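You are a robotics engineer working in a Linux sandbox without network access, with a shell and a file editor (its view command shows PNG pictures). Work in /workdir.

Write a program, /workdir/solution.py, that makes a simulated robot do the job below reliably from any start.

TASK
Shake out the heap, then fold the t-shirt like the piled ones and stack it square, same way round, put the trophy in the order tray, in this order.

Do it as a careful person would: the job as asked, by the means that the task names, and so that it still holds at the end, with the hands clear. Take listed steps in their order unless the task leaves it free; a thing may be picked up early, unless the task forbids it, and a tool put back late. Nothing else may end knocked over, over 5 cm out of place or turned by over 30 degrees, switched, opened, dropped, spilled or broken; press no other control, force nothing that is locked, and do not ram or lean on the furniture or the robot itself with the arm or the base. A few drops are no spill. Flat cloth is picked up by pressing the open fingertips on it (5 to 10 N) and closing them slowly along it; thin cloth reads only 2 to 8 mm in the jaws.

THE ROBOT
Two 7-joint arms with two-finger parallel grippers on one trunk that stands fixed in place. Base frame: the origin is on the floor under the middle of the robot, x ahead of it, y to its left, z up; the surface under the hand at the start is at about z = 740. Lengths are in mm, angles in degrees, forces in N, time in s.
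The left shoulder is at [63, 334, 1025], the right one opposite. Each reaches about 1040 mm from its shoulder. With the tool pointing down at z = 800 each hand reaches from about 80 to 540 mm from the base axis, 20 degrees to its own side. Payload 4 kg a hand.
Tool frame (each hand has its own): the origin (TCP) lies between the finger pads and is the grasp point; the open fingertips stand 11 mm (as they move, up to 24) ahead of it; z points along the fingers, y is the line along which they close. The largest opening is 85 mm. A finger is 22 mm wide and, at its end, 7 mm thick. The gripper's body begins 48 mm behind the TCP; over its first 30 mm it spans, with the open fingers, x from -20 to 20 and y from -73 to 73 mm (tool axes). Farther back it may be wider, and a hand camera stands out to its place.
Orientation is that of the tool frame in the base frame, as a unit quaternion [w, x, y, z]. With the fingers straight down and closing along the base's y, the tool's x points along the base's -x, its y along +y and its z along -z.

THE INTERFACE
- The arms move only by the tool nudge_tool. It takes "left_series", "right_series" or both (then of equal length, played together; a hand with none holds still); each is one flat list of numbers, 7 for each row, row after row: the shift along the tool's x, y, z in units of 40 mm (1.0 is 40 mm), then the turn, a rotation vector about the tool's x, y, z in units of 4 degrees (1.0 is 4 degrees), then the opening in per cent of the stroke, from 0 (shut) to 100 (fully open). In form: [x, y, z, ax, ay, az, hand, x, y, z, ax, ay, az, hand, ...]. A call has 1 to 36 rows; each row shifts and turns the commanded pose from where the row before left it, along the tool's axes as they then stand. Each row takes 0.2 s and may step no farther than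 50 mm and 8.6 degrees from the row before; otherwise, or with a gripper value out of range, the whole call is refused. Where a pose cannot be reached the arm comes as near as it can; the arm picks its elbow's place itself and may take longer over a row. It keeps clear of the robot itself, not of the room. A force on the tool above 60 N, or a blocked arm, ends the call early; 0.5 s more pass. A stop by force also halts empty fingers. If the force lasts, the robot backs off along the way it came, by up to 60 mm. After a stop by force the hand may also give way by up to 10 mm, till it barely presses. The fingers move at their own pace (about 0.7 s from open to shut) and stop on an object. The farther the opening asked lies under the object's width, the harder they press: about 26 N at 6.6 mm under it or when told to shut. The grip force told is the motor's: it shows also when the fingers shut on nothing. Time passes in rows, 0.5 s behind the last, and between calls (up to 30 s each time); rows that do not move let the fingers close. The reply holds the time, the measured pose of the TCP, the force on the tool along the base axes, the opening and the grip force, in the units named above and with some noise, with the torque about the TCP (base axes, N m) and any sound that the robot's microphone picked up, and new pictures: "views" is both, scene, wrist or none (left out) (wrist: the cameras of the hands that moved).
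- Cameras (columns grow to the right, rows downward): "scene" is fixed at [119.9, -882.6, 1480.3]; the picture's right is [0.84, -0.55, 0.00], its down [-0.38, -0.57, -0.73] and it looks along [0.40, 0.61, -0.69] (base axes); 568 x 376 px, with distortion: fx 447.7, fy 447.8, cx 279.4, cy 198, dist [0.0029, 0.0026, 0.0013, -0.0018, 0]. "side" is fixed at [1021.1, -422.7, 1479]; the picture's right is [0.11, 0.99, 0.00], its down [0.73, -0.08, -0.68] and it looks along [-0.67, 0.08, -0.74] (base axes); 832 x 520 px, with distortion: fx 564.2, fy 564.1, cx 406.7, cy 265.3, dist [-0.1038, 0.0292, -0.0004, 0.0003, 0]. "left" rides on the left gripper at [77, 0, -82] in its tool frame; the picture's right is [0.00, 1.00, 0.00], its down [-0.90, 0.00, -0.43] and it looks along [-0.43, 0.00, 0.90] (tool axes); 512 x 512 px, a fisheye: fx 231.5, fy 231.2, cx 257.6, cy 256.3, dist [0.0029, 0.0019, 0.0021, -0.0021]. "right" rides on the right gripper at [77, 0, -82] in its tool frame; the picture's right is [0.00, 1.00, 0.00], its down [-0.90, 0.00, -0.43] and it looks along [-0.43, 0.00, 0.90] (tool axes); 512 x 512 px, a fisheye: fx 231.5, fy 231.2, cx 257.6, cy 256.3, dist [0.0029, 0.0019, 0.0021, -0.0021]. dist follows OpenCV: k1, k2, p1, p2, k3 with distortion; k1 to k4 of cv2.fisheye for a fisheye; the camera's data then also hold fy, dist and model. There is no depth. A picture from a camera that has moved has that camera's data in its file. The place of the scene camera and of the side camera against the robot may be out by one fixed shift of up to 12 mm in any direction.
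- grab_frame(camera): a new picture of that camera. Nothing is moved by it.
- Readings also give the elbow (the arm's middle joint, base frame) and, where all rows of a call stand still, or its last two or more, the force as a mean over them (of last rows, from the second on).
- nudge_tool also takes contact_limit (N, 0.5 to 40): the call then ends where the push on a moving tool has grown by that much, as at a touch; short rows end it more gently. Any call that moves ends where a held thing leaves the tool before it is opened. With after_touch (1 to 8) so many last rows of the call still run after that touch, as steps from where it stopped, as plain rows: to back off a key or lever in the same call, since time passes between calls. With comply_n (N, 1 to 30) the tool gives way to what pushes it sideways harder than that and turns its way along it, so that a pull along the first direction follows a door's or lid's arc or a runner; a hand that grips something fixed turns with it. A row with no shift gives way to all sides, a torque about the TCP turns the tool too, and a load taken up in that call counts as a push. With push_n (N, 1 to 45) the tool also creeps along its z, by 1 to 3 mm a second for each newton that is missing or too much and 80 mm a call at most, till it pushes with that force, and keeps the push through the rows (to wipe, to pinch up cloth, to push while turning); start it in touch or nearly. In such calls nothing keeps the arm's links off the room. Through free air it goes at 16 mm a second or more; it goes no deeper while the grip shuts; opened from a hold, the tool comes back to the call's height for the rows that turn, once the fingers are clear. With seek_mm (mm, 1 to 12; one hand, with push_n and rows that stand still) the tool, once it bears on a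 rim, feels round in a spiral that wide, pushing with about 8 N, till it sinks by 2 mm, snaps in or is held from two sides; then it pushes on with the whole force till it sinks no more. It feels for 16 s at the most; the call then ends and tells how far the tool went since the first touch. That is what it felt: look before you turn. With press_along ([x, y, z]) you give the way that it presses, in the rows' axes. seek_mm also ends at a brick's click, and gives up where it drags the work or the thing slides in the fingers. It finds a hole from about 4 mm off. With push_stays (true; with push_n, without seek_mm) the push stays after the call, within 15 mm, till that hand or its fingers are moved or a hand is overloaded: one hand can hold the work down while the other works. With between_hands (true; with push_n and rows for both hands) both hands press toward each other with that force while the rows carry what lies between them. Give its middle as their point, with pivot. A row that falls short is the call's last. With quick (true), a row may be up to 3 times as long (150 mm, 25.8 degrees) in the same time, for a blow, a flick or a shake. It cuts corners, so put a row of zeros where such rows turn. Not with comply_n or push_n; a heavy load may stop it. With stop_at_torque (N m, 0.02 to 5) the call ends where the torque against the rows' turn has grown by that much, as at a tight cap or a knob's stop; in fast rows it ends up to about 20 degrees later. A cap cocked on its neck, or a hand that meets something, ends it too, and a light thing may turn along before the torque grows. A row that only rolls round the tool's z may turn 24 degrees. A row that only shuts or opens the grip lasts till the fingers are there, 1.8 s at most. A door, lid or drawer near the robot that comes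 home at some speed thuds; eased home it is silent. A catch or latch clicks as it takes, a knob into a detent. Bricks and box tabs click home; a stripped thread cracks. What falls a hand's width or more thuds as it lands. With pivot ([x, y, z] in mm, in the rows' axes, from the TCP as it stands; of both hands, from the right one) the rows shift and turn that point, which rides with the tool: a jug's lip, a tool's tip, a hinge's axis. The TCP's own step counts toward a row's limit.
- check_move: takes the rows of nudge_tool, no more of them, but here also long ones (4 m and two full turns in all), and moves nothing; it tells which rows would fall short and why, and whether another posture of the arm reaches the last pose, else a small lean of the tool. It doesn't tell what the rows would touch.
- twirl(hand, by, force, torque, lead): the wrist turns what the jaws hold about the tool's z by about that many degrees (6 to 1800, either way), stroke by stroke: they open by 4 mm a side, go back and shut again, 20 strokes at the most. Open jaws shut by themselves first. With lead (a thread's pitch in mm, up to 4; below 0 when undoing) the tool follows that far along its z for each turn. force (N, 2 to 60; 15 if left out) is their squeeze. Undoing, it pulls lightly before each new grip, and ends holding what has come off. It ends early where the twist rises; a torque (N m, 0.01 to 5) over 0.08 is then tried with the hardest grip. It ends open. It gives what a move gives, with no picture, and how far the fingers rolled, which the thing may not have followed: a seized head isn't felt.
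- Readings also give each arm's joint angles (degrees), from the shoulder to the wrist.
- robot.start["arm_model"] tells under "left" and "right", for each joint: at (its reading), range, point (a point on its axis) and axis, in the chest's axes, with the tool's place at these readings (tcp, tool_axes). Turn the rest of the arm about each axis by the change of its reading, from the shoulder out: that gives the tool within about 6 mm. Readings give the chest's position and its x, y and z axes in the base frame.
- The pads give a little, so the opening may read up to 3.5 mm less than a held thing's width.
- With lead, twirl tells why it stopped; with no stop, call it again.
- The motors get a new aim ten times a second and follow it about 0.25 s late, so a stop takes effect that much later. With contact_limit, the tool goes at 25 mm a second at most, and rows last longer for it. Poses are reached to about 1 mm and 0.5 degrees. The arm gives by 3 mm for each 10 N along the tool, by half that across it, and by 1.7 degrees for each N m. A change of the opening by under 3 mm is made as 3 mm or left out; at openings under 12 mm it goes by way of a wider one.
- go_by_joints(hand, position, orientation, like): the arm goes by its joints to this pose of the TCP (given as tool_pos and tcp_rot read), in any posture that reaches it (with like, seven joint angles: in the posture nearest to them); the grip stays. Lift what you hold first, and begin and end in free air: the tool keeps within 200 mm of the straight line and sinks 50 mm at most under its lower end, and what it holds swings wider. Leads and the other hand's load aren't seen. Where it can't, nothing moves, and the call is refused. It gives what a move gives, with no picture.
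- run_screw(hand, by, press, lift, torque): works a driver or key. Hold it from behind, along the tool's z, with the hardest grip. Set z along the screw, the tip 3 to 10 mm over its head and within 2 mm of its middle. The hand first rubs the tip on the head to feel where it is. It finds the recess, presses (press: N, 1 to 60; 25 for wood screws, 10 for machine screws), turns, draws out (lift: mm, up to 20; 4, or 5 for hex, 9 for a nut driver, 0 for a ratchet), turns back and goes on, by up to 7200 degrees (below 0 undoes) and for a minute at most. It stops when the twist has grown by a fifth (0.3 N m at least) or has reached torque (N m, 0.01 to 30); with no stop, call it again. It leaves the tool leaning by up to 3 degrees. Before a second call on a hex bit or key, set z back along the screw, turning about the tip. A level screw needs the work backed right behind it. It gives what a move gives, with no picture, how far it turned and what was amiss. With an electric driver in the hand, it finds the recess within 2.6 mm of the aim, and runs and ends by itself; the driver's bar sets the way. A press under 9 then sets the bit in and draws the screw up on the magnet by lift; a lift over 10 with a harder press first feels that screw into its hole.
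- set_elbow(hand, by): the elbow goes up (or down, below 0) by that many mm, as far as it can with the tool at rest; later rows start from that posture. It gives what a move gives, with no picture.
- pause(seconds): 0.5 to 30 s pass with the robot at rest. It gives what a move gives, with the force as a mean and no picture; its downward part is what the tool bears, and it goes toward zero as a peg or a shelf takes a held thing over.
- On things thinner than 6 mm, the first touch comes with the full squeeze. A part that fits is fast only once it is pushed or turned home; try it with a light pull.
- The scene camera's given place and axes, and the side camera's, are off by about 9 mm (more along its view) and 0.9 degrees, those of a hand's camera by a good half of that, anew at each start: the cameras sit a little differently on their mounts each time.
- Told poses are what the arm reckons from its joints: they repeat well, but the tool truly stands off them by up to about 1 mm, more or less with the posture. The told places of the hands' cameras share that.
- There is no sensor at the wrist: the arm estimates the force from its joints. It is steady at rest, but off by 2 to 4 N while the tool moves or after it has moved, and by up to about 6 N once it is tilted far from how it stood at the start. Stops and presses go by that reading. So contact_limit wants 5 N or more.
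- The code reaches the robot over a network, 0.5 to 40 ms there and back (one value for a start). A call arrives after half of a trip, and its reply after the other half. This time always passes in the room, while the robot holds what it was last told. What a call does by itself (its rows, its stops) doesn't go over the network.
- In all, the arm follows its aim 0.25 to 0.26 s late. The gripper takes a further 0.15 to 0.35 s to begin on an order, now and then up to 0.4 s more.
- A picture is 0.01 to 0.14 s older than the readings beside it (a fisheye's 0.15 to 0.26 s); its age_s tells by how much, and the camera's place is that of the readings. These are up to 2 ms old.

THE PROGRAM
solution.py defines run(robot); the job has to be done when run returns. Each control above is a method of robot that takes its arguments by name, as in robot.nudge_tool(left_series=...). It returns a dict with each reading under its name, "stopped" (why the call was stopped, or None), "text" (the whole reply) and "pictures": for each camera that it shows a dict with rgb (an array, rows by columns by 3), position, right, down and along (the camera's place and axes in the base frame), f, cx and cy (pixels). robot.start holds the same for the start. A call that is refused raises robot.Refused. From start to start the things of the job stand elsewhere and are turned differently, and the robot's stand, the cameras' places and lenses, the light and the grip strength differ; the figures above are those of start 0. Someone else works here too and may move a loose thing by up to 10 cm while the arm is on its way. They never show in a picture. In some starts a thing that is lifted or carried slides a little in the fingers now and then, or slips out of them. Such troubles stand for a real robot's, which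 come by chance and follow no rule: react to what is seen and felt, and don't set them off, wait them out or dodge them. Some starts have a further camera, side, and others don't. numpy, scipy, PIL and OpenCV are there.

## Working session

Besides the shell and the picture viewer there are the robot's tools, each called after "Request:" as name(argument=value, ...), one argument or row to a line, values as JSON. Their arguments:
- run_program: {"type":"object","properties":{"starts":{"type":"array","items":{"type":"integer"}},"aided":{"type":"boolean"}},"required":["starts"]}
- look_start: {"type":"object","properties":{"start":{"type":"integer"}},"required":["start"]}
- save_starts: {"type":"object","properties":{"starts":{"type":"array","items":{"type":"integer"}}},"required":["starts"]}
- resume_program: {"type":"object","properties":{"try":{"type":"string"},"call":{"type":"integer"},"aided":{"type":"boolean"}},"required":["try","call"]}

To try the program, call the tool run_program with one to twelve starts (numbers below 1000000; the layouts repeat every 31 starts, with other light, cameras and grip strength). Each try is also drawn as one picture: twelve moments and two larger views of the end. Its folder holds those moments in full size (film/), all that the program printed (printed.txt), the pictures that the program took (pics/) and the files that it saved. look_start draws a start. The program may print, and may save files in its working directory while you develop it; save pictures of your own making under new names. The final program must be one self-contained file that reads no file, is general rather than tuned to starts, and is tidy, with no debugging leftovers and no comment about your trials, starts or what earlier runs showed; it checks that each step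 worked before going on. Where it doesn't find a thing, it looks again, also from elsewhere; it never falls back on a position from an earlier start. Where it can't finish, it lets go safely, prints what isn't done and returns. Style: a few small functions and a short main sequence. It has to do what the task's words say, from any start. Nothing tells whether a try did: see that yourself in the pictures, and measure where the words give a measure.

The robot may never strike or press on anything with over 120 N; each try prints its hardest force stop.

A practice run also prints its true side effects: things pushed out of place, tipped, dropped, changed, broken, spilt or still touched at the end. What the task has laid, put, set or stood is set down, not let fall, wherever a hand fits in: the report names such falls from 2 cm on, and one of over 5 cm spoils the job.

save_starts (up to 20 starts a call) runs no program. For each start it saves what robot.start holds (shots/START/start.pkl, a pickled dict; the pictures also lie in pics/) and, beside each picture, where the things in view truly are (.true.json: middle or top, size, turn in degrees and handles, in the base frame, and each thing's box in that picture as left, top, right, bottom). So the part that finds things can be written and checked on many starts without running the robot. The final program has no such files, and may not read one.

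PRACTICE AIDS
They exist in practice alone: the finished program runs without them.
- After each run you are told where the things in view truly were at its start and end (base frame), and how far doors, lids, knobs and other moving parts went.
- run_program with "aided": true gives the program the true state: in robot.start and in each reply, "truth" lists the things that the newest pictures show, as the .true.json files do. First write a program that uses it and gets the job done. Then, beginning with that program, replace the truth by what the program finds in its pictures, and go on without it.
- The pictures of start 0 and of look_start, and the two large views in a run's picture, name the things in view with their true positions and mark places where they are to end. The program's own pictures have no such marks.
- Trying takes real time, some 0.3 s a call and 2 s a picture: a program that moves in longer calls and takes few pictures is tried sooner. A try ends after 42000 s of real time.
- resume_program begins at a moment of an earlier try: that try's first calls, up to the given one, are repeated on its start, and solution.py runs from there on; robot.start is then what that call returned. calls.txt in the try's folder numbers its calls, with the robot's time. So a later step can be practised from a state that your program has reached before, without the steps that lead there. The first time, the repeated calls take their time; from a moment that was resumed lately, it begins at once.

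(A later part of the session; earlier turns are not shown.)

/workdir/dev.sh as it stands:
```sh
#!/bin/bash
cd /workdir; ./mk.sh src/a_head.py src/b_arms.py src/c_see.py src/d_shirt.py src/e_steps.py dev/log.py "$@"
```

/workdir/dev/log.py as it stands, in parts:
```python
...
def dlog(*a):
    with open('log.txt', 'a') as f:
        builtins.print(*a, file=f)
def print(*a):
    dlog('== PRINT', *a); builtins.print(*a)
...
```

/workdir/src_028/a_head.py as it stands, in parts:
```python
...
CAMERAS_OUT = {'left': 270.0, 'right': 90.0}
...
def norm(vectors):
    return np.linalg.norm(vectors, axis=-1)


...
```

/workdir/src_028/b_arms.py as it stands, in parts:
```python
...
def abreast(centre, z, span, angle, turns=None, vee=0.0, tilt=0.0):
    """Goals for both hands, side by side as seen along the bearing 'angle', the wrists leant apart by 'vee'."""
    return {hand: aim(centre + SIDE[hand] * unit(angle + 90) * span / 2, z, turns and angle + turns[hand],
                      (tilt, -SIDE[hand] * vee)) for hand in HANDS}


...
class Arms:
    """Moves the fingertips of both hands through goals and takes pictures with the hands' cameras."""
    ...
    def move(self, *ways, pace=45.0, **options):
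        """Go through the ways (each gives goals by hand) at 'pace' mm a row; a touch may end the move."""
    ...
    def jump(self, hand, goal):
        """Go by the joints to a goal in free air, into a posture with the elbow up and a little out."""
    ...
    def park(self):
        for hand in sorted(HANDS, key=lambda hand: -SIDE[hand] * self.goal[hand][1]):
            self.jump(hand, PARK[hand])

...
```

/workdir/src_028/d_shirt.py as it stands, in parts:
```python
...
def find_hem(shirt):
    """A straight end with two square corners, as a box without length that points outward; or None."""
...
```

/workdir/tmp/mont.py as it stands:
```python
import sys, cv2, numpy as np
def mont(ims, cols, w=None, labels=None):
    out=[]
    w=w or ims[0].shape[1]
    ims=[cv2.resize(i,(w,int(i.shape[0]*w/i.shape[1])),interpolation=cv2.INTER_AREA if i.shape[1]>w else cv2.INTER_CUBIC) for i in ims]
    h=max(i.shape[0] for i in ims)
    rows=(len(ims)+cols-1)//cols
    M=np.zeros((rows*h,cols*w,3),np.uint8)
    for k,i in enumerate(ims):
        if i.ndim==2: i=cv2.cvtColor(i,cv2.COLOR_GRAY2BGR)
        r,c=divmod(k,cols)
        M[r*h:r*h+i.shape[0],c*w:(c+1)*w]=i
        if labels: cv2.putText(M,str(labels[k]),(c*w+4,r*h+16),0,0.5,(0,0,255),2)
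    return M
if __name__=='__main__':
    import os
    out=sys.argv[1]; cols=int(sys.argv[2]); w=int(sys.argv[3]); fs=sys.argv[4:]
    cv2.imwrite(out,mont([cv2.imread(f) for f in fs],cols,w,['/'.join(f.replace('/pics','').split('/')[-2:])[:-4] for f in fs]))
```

View /workdir/tmp/a.jpg

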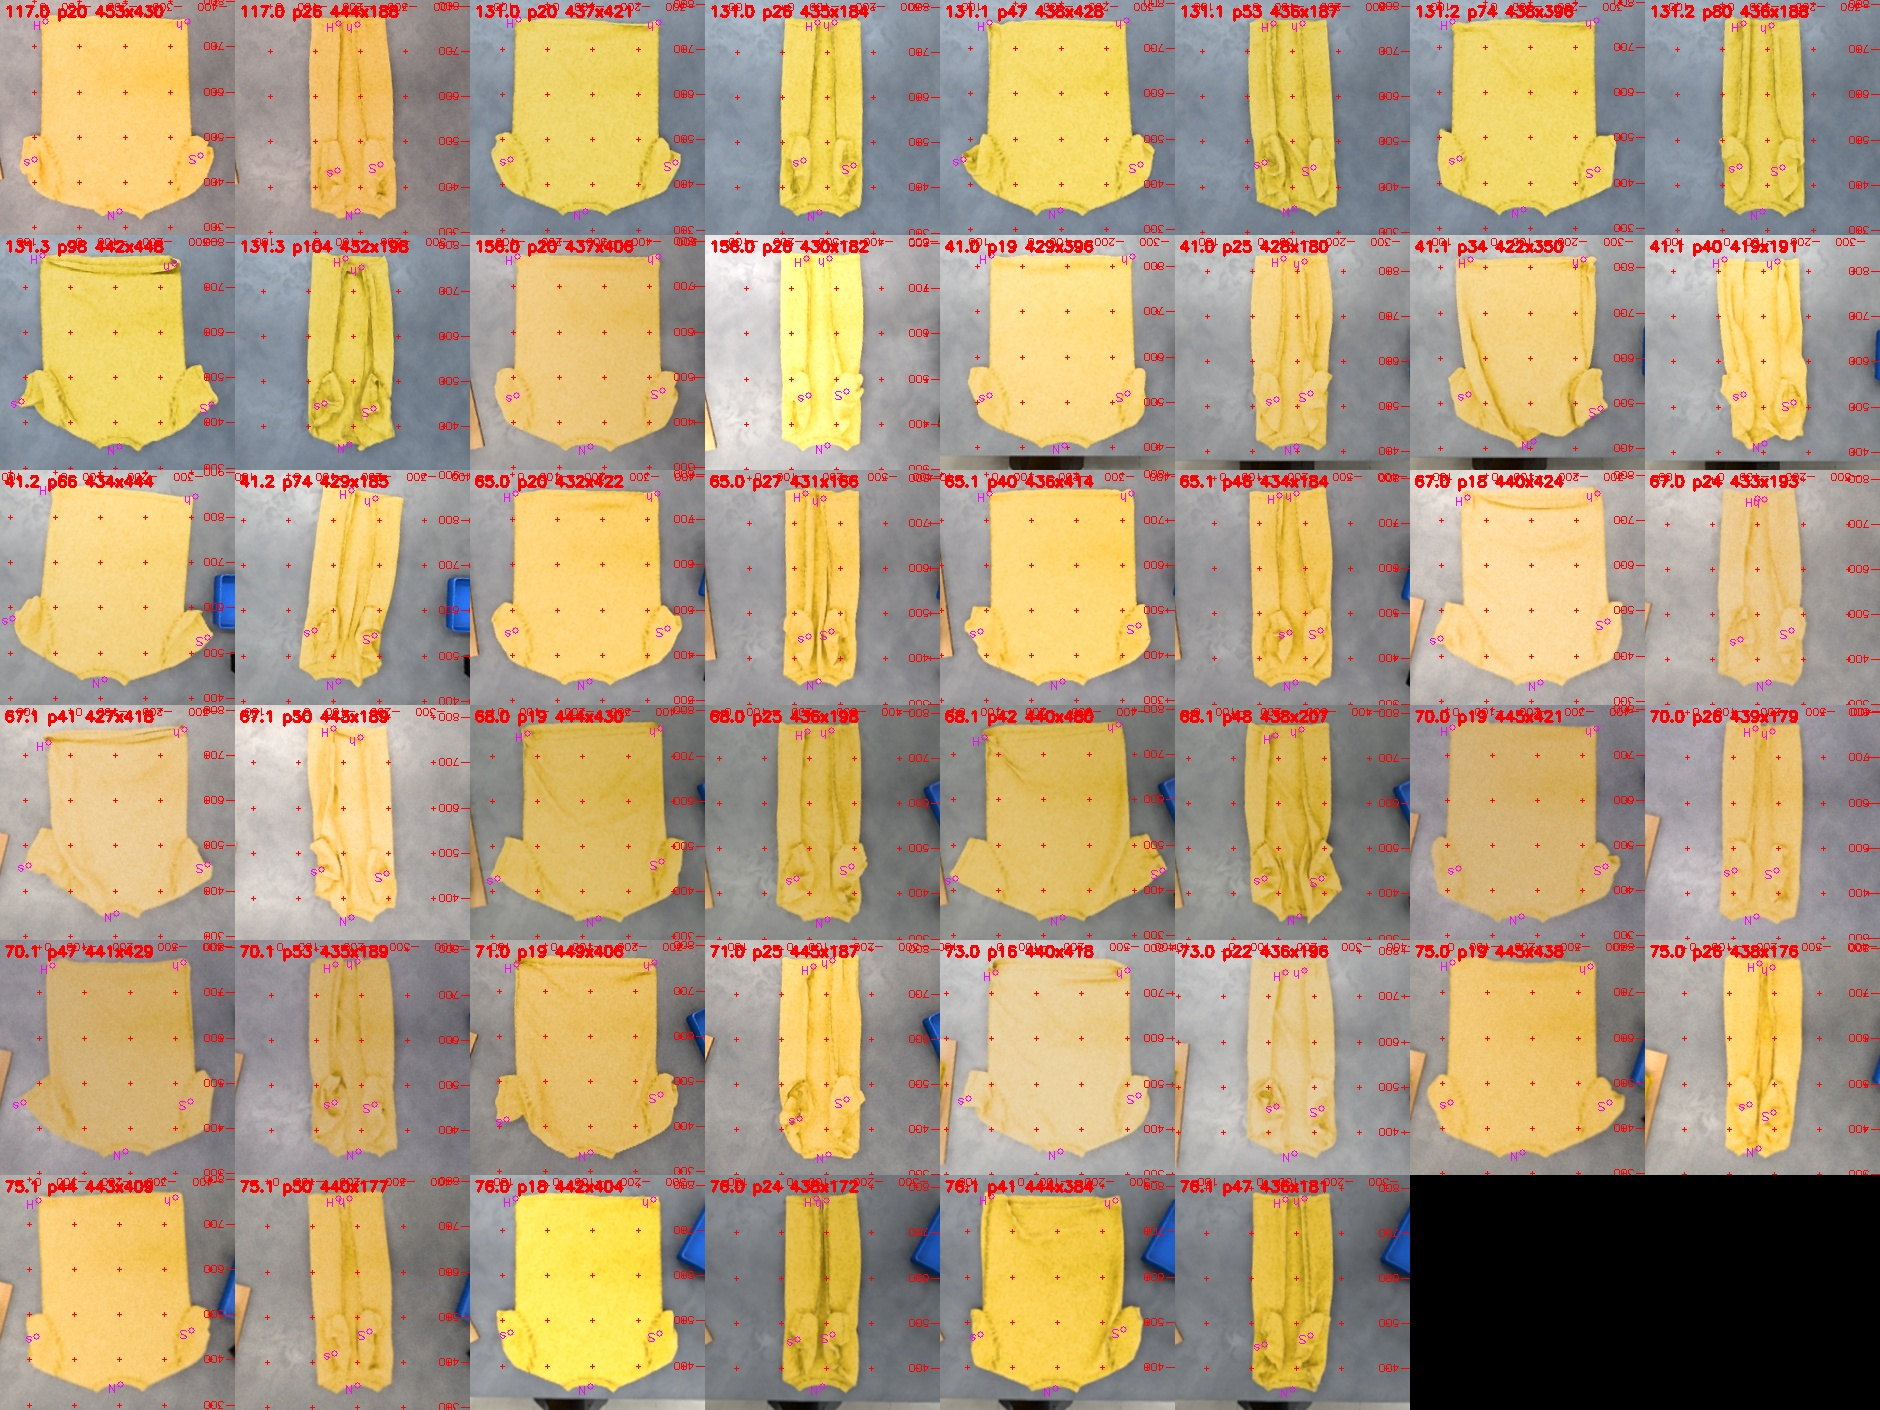

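```bash
cd /workdir && python3 - <<'EOF'
import pickle,glob,numpy as np,re
np.set_printoptions(precision=0,suppress=True,linewidth=220)
for s in (105,52,53,77,85,92,95):
    d=f'runs/018_start{s}'; ps=sorted(glob.glob(d+'/p[0-9]*.pkl'))
    T=pickle.load(open(ps[-1],'rb'))['truth']
    P=[t for t in T if t['name'].startswith('folded') and t['centre'][2]>765][0]; S=[t for t in T if t['name'].startswith('printed')][0]
    a=np.radians(P['yaw']+90); R=np.array([[np.cos(a),-np.sin(a)],[np.sin(a),np.cos(a)]])
    f=lambda p:((np.array(p)[...,:2]-P['centre'][:2])@R).round().astype(int).tolist()
    print(s,'hem,sleeves',f(S['own_corners']),'neck',f(S['neck']),'top',S['top_z']-788,'rect',f(S['corners']))
EOF
grep -E '^(==|END)|^<p.*' runs/028_start117/log.txt | grep -A1 '^==' | cut -c1-60 | tr '\n' ' '; tail -2 runs/028_start117/log.txt; for s in 156 71 ; do tail -1 runs/028_start$s/log.txt; done; for s in 41 131 76; do tail -1 runs/028_start$s/log.txt; done
```

```text
105 hem,sleeves [[54, 67], [66, -106], [28, -43], [39, 39]] neck [117, -27] top 38.0 rect [[109, 71], [-103, 81], [-94, -95], [129, -79]]
52 hem,sleeves [[31, 51], [46, -67], [26, -43], [45, 49]] neck [131, -33] top 40.0 rect [[-102, 87], [-104, -83], [131, -72], [120, 62]]
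53 hem,sleeves [[35, 75], [45, -59], [-6, -42], [15, 6]] neck [104, -30] top 48.0 rect [[104, 50], [-99, 71], [-103, -79], [109, -84]]
77 hem,sleeves [[35, 91], [56, -67], [7, -17], [51, 78]] neck [115, -62] top 42.0 rect [[110, 87], [-92, 83], [-90, -87], [108, -87]]
85 hem,sleeves [[-2, 90], [16, -101], [70, -46], [38, 71]] neck [108, -7] top 40.0 rect [[117, 88], [-92, 96], [-47, -143], [113, -124]]
92 hem,sleeves [[44, 78], [7, -65], [65, -86], [24, 12]] neck [127, 32] top 36.0 rect [[94, 92], [-107, 76], [-73, -95], [127, -115]]
95 hem,sleeves [[61, 64], [58, -50], [-15, -23], [17, 29]] neck [103, -32] top 40.0 rect [[105, 66], [-107, 77], [-99, -81], [112, -86]]
== spread <p17 right t=165.9 real=1006> -- == hang_by_hem False <p19 right t=205.6 real=1401> == fold_side -1 330.8888888888889 <p20 right t=206.7 real=1403> -- == fold_side 1 330.8888888888889 <p23 right t=240.9 real=1764> -- == fold_across <p26 right t=278.4 real=2080> == stack <p27 left t=313.2 real=2531> -- == check_stack <p30 left t=363.8 real=3240> -- == take_trophy <p33 right t=376.1 real=3253> == near_tray <p34 right t=384.3 real=3262> <p38 right t=405.3 real=3286>
<p39 left t=410.5 real=3291>
<p39 left t=438.5 real=3871>
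<p38 left t=432.8 real=3340>
<p102 left t=2011.3 real=19712>
<p110 left t=2008.7 real=20062>
<p99 left t=1682.8 real=17148>
```

```bash
cd /workdir && python3 tmp/s.py 018 7 260 105:-2 52:-2 53:-2 77:-2 85:-2 92:-2 95:-2 105:-1 52:-1 53:-1 77:-1 85:-1 92:-1 95:-1
```

```text
(no output)
```

View /workdir/tmp/a.jpg

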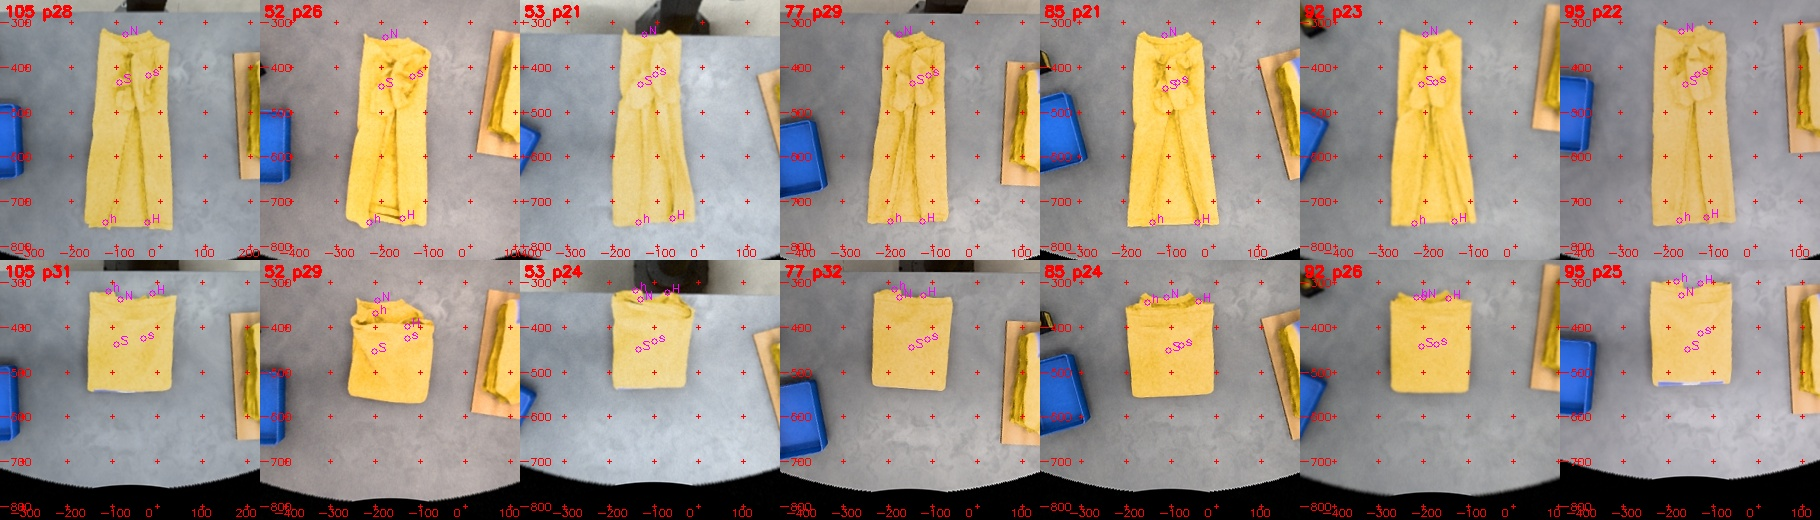

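```bash
cd /workdir && f() { grep -n -m1 -B$3 -A$4 "$2" runs/028_start$1/log.txt | sed -E 's/ J\[[^]]*\]//g; s/real=[0-9]+//' | cut -c1-230; echo ----; }; f 70 "spread Missed" 6 8; f 75 "spread Missed" 5 5;  f 68 "again: an arm" 9 3; f 67 "force\|blocked" 5 3; f 67 "Not done" 8 0; f 67 "fold_across Missed" 5 0; f 73 "draw_off_pile Missed" 3 0; f 41 "out of reach" 5 1
```

```text
305-<p65 right t=1037.2 >
306-    find_shirt [ 510. -209.] area 80448.0 print 0.0 box [ 540. -205.] -9.1 402x334 {'centre': [491, -231, 750], 'top_z': 796, 'own_corners': [[736, -195, 742], [668, -195, 742], [418, -310, 747], [439, -27, 742]], 'neck': [393
307-    find_hem None
308-== spread
309-[pinch 8r] t=1051.1   | l [724,-198,10] F[-1,0,6] w34.8 | r [346,-295,8] F[0,0,9] w34.8 | c309 sw-6,9
310-[pinch 5r] t=1054.0   | l [726,-200,5] F[0,2,7] w0.0 | r [345,-295,9] F[-1,-3,7] w6.5 | c312 sw-6,9
311:!! spread Missed('a pinch caught no cloth')
312-== put_down
313-[grip 1r] t=1056.7   | l [726,-200,9] F[0,-1,5] w34.8 | r [345,-295,11] F[0,-1,0] w34.1 | c312 sw-6,9
314-[withdraw 6r] t=1058.6   | l [722,-107,171] F[0,0,1] w85.2 | r [347,-386,177] F[-1,-1,0] w85.2 | c437 sw-6,6
315-<p66 right t=1070.1 >
316-    find_shirt [ 513. -213.] area 80452.0 print 0.0 box [ 544. -212.] -10.1 398x336 {'centre': [495, -234, 749], 'top_z': 786, 'own_corners': [[740, -200, 742], [672, -201, 742], [425, -314, 748], [444, -30, 743]], 'neck': [39
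317-<p67 right t=1072.5 >
318-    find_shirt [ 514. -212.] area 80128.0 print 0.0 box [ 544. -210.] -10.1 398x336 {'centre': [495, -234, 749], 'top_z': 786, 'own_corners': [[740, -200, 742], [672, -201, 742], [425, -314, 748], [444, -30, 743]], 'neck': [39
319-    find_hem None
----
289-    find_shirt [ 532. -260.] area 56812.0 print 0.0 box [ 529. -250.] 1.2 457x172 {'centre': [504, -262, 756], 'top_z': 805, 'own_corners': [[667, -175, 743], [639, -202, 750], [452, -217, 749], [501, -211, 741]], 'neck': [390
290-    find_hem None
291-== spread
292-[pinch 8r] t=983.9   | l [736,-256,12] F[-1,2,6] w35.3 | r [326,-305,6] F[-1,0,2] w33.7 | c292 sw-7,11
293-[pinch 5r] t=987.0   | l [738,-259,6] F[-2,1,6] w0.0 | r [326,-304,5] F[1,1,6] w4.0 | c292 sw-7,11
294:!! spread Missed('a pinch caught no cloth')
295-== put_down
296-[grip 1r] t=989.2   | l [738,-259,9] F[0,-2,4] w34.7 | r [326,-304,6] F[0,1,1] w34.0 | c293 sw-7,11
297-[withdraw 6r] t=991.0   | l [735,-165,171] F[-1,-2,0] w85.1 | r [327,-396,177] F[0,-1,2] w85.1 | c428 sw-8,5
298-<p63 right t=1002.5 >
299-    find_shirt [ 535. -264.] area 57768.0 print 0.0 box [ 533. -253.] 1.5 457x174 {'centre': [504, -263, 756], 'top_z': 805, 'own_corners': [[674, -182, 742], [641, -202, 750], [451, -217, 749], [501, -211, 741]], 'neck': [390
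----
297-[pinch 8r] t=1019.5   | l [798,-296,15] F[1,1,7] w35.3 | r [339,-370,6] F[0,1,0] w34.0 | c354 sw-6,8
298-[pinch 5r] t=1022.8   | l [803,-300,7] F[0,3,6] w0.0 | r [341,-371,4] F[3,0,7] w4.0 | c352 sw-7,8
299-!! spread Missed('a pinch caught no cloth')
300-== put_down
301-[grip 1r] t=1024.7   | l [804,-303,15] F[3,0,5] w34.3 | r [341,-371,3] F[0,0,0] w34.0 | c352 sw-7,8
302-[withdraw 7r] t=1027.4   | l [796,-204,166] F[2,-1,0] w85.1 | r [338,-461,177] F[0,1,-1] w85.1 | c478 sw-8,8
303-== put_down
304-[grip 1r] t=1028.9   | l [796,-204,166] F[2,-1,0] w33.7 | r [338,-461,177] F[0,1,-2] w85.1 | c479 sw-8,8
305-[withdraw 5r] t=1031.0   | l [796,-115,241] F[1,0,0] w85.1 | r [338,-461,177] F[0,0,-1] w85.1 | c550 sw-5,8
306:== PRINT Trying again: an arm fell short
307-<p60 right t=1042.4 >
308-    find_shirt [ 560. -232.] area 114064.0 print 6132.0 box [ 587. -214.] -5.9 492x412 {'centre': [557, -245, 746], 'top_z': 767, 'own_corners': [[646, -221, 742], [822, -303, 742], [631, -14, 749], [323, -383, 750]], 'neck': 
309-    find_hem None
----
154-    find_hem None
155-== spread
156-[pinch 8r] t=566.3   | l [701,-42,8] F[1,1,4] w33.6 | r [371,-137,6] F[0,0,2] w34.6 | c243 sw-9,12
157-[pinch 5r] t=569.6   | l [701,-43,6] F[-3,1,6] w3.5 | r [372,-137,5] F[-1,2,6] w5.1 | c247 sw-9,11
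158-[spread 15r] t=573.1   | l [652,-106,444] F[0,2,-1] w3.5 | r [311,-102,448] F[1,-2,0] w5.1 | c263 sw-2,1
159:[spread 1r] t=574.8  stopped in row 1 (right hand): the force on the tool changed by as much as was asked; the commanded pose now lies on the row's line, as far along as the tool got | l [669,-104,448] F[-3,1,0] w3.5 | r [293,
160-[spread 2r] t=575.8   | l [656,-103,400] F[-1,0,0] w3.5 | r [308,-103,400] F[0,1,0] w5.1 | c271 sw-2,-1
161-[shake 5r] t=577.5   | l [655,-103,399] F[-1,-1,-1] w3.5 | r [309,-103,400] F[0,1,-1] w5.1 | c273 sw-2,-1
162-[lay_across 22r] t=583.2   | l [691,-223,15] F[1,1,0] w3.5 | r [344,-223,14] F[1,-1,1] w5.1 | c304 sw-2,17
----
297-[spread 3r] t=1078.3  stopped in row 1 (left hand): the force on the tool changed by as much as was asked; the commanded pose now lies on the row's line, as far along as the tool got | l [577,-104,447] F[3,1,-1] w2.9 | r [388,
298-[spread 2r] t=1079.3   | l [558,-107,401] F[-2,1,2] w2.9 | r [403,-103,399] F[1,3,2] w2.9 | c149 sw10,-0
299-[shake 5r] t=1080.9   | l [564,-100,398] F[1,0,-1] w2.9 | r [402,-104,399] F[1,0,-1] w2.9 | c150 sw9,-0
300-[lay_across 22r] t=1085.9   | l [596,-223,14] F[0,2,1] w2.9 | r [439,-222,13] F[1,2,0] w2.9 | c156 sw10,6
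301-[grip 1r] t=1087.2   | l [596,-223,15] F[1,2,0] w33.6 | r [439,-222,14] F[-1,1,1] w33.9 | c156 sw10,6
302-[withdraw 6r] t=1089.0  stopped in row 6 (left hand): the force on the tool passed its limit at 61 N (the readings are from after the stop) (hand on the other arm); the commanded pose is now the measured one | l [566,-173,70] 
303-== put_down
304-[grip 1r] t=1090.5   | l [580,-191,143] F[1,0,2] w34.6 | r [431,-254,148] F[0,2,2] w33.9 | c162 sw8,2
305:== PRINT Not done: fold and stack the t-shirt; put the trophy in the order tray (a move was refused: row 1 steps farther than a row can; nothing moved)
----
229-== fold_across
230-<p47 right t=821.0 >
231-    find_shirt [ 574. -120.] area 70732.0 print 0.0 box [ 567. -119.] 2.9 442x184 {'centre': [554, -118, 751], 'top_z': 785, 'own_corners': [[778, -76, 767], [756, -134, 758], [456, -193, 769], [463, -53, 765]], 'neck': [359, 
232-[pinch 7r] t=840.0   | l [379,-62,15] F[1,2,1] w47.4 | r [386,-195,14] F[-1,-1,2] w48.0 | c140 sw-1,6
233-[pinch 5r] t=843.1   | l [381,-63,3] F[-2,4,8] w0.0 | r [387,-195,8] F[-1,0,8] w3.2 | c139 sw-1,6
234:!! fold_across Missed('a pinch caught no cloth')
----
113-== draw_off_pile
114-[pinch 6r] t=413.9   | l [515,172,68] F[-1,0,0] w42.9 | r [400,-470,330] F[-1,1,0] w85.3 | c653 sw12,16
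115-[pinch 5r] t=417.0   | l [515,172,52] F[0,0,7] w0.0 | r [400,-470,330] F[-1,1,0] w85.3 | c653 sw12,16
116:!! draw_off_pile Missed('a pinch caught no cloth')
----
421-    find_shirt [599. -77.] area 48940.0 print 772.0 box [594. -77.] 4.1 360x176 {'centre': [584, -81, 755], 'top_z': 801, 'own_corners': [[747, -66, 744], [689, -93, 742], [582, -158, 752], [673, -121, 769]], 'neck': [478, -11
422-    find_hem [574. -27.] -256.8 0x325
423-    lies_flat False
424-== hang_by_hem False
425-[pinch 7r] t=1466.4   | l [437,-40,86] F[-2,0,2] w47.2 | r [715,-32,75] F[1,0,1] w46.7 | c113 sw22,1
426:   TEXT ['left hand out of reach, approached as far as the arm can: row 3 (row 3: the arm would meet the other arm; short by 12.0 mm and 0.0 degrees)']
427-!! hang_by_hem Trouble('an arm fell short')
----
```

```bash
cd /workdir && python3 - <<'EOF'
import pickle,glob,numpy as np,re
for d in sorted(glob.glob('runs/028_start*')):
    L=open(d+'/log.txt').read()
    P=[t for p in sorted(glob.glob(d+'/p0[0-9].pkl')) for t in pickle.load(open(p,'rb'))['truth'] if t['name'].startswith('folded') and t['centre'][2]>765][0]
    pile=re.findall(r'find_pile .*? (\d+x\d+)',L); tray=re.findall(r'find_tray .*? (\d+x\d+)',L)
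    bw=[round(float(x)) for x in re.findall(r'fold_side -1 ([\d.]+)',L)]
    hw=[]
    for m in re.finditer(r"own_corners': (\[\[.*?\]\]).*\n.*find_hem.* 0x(\d+)\n.*lies_flat True",L):
        c=np.array(eval(m.group(1))); hw.append((round(np.linalg.norm(c[0]-c[1])),int(m.group(2))))
    print(d[-8:],P['size'],pile[2:6],tray[:2],'body',bw,'hem true,seen',hw, re.findall(r'collar_x (\d+)',L))
EOF
```

```text
start117 [189.0, 229.0, 21.0] ['227x192', '227x190', '226x192', '227x192'] ['165x128', '164x123'] body [331] hem true,seen [(315, 318)] ['330']
start131 [189.0, 229.0, 21.0] ['228x192', '230x190', '227x194', '228x192'] ['120x163', '121x160'] body [325, 314, 320, 320] hem true,seen [(311, 314), (304, 308), (319, 320), (292, 310)] ['330']
start156 [189.0, 229.0, 21.0] ['222x188', '223x188', '223x188', '223x188'] ['124x160', '120x160'] body [323] hem true,seen [(311, 316)] ['330']
_start41 [189.0, 229.0, 21.0] ['224x188', '225x190', '226x190', '223x188'] ['159x122', '158x120'] body [317, 304, 319] hem true,seen [(312, 314), (250, 310), (318, 315)] ['390']
_start65 [189.0, 229.0, 21.0] ['218x182', '219x186', '220x184', '218x185'] ['121x162', '121x161'] body [326, 324] hem true,seen [(314, 318), (314, 316)] ['330']
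_start67 [189.0, 229.0, 21.0] ['227x191', '228x188', '226x194', '228x192'] ['118x158'] body [321, 313] hem true,seen [(289, 300), (302, 313)] ['330']
_start68 [189.0, 229.0, 21.0] ['226x192', '227x190', '225x192', '226x192'] ['162x123', '162x121'] body [314, 318] hem true,seen [(294, 306), (297, 307)] ['330']
_start70 [189.0, 229.0, 21.0] ['224x189', '223x188', '223x189', '223x189'] ['165x125', '164x123'] body [330, 324] hem true,seen [(318, 322), (289, 312)] ['330']
_start71 [189.0, 229.0, 21.0] ['221x186', '221x186', '220x186', '221x185'] ['164x122', '163x123'] body [318] hem true,seen [(304, 312)] ['330']
_start73 [189.0, 229.0, 21.0] ['228x190', '227x191', '226x191', '225x191'] ['161x123'] body [318] hem true,seen [(293, 296)] ['330']
_start75 [189.0, 229.0, 21.0] ['213x182', '216x182', '214x182', '213x180'] ['123x164'] body [329, 329] hem true,seen [(305, 314), (303, 318)] ['330']
_start76 [189.0, 229.0, 21.0] ['214x181', '214x182', '214x181', '214x181'] ['129x162', '122x162'] body [328, 319, 319, 324] hem true,seen [(305, 314), (276, 298), (290, 308), (306, 310)] ['338']
```

```bash
cd /workdir && cat > dev/x1.py <<'EOF'
def _run(robot):
    arms = Arms(robot)
    arms.park()
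    for x in (750, 350):
      for vee in (10, 16):
        for h, g in abreast(np.array([x, -120.]), 200, 330, 0.0, CAMERAS_OUT, vee=vee).items(): arms.jump(h, g)
        for span in (130, 110, 100, 90, 80):
            try: arms.move(abreast(np.array([x, -120.]), 200, span, 0.0, CAMERAS_OUT, vee=vee))
            except Trouble as t: dlog('!!', t)
            dlog(x, vee, span)
        arms.move(abreast(np.array([x, -120.]), 200, 330, 0.0, CAMERAS_OUT, vee=vee))
EOF
./dev.sh dev/x1.py
```

```text
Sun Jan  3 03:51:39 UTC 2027
```

Request:
run_program(
  starts=[117],
  aided=true,
)

```text
start 117: the program ran to its end; ended at 75 s after 42 calls; force stops 0; side effects: none; picture: runs/029_start117/film.png
truly, at the start (base frame, mm): printed yellow t-shirt middle [507.0, -199.0, 772.0], its own corners (two of the hem, then the upper outer ends) [[586.0, -195.0, 741.0], [514.0, -204.0, 741.0], [458.0, -101.0, 741.0], [562.0, -276.0, 741.0]], the middle of its top edge [423.0, -177.0, 745.0], 20% lying open; trophy middle [424.0, -543.0, 785.0], turned 78.0 degrees; order tray top [601.0, -600.0, 744.0], turned -75.0 degrees; order tray middle [601.0, -600.0, 755.0], turned -75.0 degrees; folded yellow t-shirt middle [517.0, 201.0, 777.0], turned -78.0 degrees; folded yellow t-shirt middle [531.0, 202.0, 756.0], turned -80.0 degrees; shirt board middle [525.0, 199.0, 743.0], turned -79.0 degrees
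truly, at the end (base frame, mm): printed yellow t-shirt middle [507.0, -199.0, 772.0], its own corners (two of the hem, then the upper outer ends) [[586.0, -195.0, 741.0], [514.0, -204.0, 741.0], [458.0, -101.0, 741.0], [562.0, -276.0, 741.0]], the middle of its top edge [423.0, -177.0, 745.0], 20% lying open; trophy middle [424.0, -543.0, 785.0], turned 78.0 degrees; order tray top [601.0, -600.0, 744.0], turned -75.0 degrees; folded yellow t-shirt middle [517.0, 201.0, 777.0], turned -78.0 degrees; folded yellow t-shirt middle [531.0, 202.0, 756.0], turned -80.0 degrees; shirt board middle [525.0, 199.0, 743.0], turned -79.0 degrees; order tray middle [601.0, -600.0, 755.0], turned -75.0 degrees
```

```bash
cd /workdir; sed -E 's/ J\[[^]]*\]//g; s/real=[0-9]+//' runs/029_start117/log.txt | cut -c1-190
```

```text
[_run 3r] t=28.3   | l [750,-56,200] F[0,-2,-3] w85.2 | r [750,-185,200] F[-2,-2,0] w85.2 | c141 sw13,9
750 10 130
[_run 1r] t=29.0   | l [750,-64,201] F[0,0,0] w85.2 | r [750,-175,200] F[1,-2,0] w85.2 | c123 sw13,9
750 10 110
[_run 1r] t=29.7   | l [750,-70,200] F[0,-1,0] w85.2 | r [750,-170,200] F[0,-3,-1] w85.2 | c112 sw13,9
750 10 100
[_run 1r] t=30.6   | l [749,-75,200] F[-1,-2,-2] w85.2 | r [749,-165,200] F[2,-1,0] w85.2 | c102 sw13,9
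750 10 90
[_run 1r] t=31.3   | l [750,-80,200] F[-2,-1,0] w85.2 | r [750,-160,201] F[1,-2,1] w85.2 | c92 sw13,9
750 10 80
[_run 3r] t=32.4   | l [750,44,200] F[0,-2,-2] w85.2 | r [751,-284,200] F[-1,-1,2] w85.2 | c338 sw13,9
[_run 3r] t=35.7   | l [750,-55,200] F[-1,-1,0] w85.2 | r [750,-185,200] F[1,-2,0] w85.2 | c146 sw9,8
750 16 130
[_run 1r] t=36.4   | l [749,-65,199] F[0,0,-1] w85.2 | r [750,-176,200] F[0,-3,-1] w85.2 | c127 sw9,8
750 16 110
[_run 1r] t=37.1   | l [750,-71,201] F[0,-1,-1] w85.2 | r [750,-170,200] F[1,-1,-2] w85.2 | c116 sw9,8
750 16 100
[_run 1r] t=37.8   | l [750,-75,200] F[-1,-2,-1] w85.2 | r [750,-164,200] F[2,-2,2] w85.2 | c105 sw9,8
750 16 90
[_run 1r] t=38.7   | l [750,-80,199] F[0,-2,0] w85.2 | r [750,-160,200] F[0,-3,0] w85.2 | c96 sw9,8
750 16 80
[_run 3r] t=39.9   | l [750,45,200] F[-1,-1,0] w85.2 | r [750,-285,199] F[2,-2,1] w85.2 | c344 sw8,7
[_run 3r] t=49.8   | l [349,-56,199] F[2,-2,0] w85.2 | r [350,-184,200] F[-1,-1,0] w85.2 | c136 sw10,6
350 10 130
[_run 1r] t=50.6   | l [351,-64,201] F[1,-1,-1] w85.2 | r [351,-176,200] F[0,-2,2] w85.2 | c119 sw10,7
350 10 110
[_run 1r] t=51.3   | l [349,-71,199] F[0,-1,-1] w85.2 | r [350,-170,200] F[0,-3,0] w85.2 | c108 sw10,7
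350 10 100
[_run 1r] t=52.0   | l [351,-74,200] F[0,0,-1] w85.2 | r [350,-165,200] F[1,-2,-1] w85.2 | c98 sw10,7
350 10 90
[_run 1r] t=52.7   | l [349,-80,200] F[2,0,1] w85.2 | r [350,-161,199] F[1,-2,-1] w85.2 | c88 sw10,7
350 10 80
[_run 3r] t=53.9   | l [350,46,200] F[-1,-3,-1] w85.2 | r [350,-285,201] F[-1,-2,0] w85.2 | c338 sw6,3
[_run 3r] t=57.6   | l [350,-55,200] F[0,-1,0] w85.2 | r [350,-184,199] F[0,-3,1] w85.2 | c143 sw9,5
350 16 130
[_run 1r] t=58.3   | l [350,-65,200] F[-1,-2,0] w85.2 | r [350,-176,200] F[-2,-4,-1] w85.2 | c123 sw9,5
350 16 110
[_run 1r] t=59.0   | l [350,-69,200] F[1,-1,-1] w85.2 | r [350,-170,200] F[0,-3,0] w85.2 | c114 sw9,5
350 16 100
[_run 1r] t=59.7   | l [350,-75,200] F[1,0,-1] w85.2 | r [350,-165,200] F[1,-3,1] w85.2 | c103 sw9,7
350 16 90
[_run 1r] t=60.4   | l [350,-80,200] F[1,-1,0] w85.2 | r [349,-160,201] F[0,-3,-2] w85.2 | c93 sw9,6
350 16 80
[_run 3r] t=61.7   | l [350,45,200] F[0,-2,-1] w85.2 | r [350,-286,200] F[1,-1,1] w85.2 | c344 sw6,4
END OK
<p01 right t=68.1 >
<p02 left t=75.2 >
```

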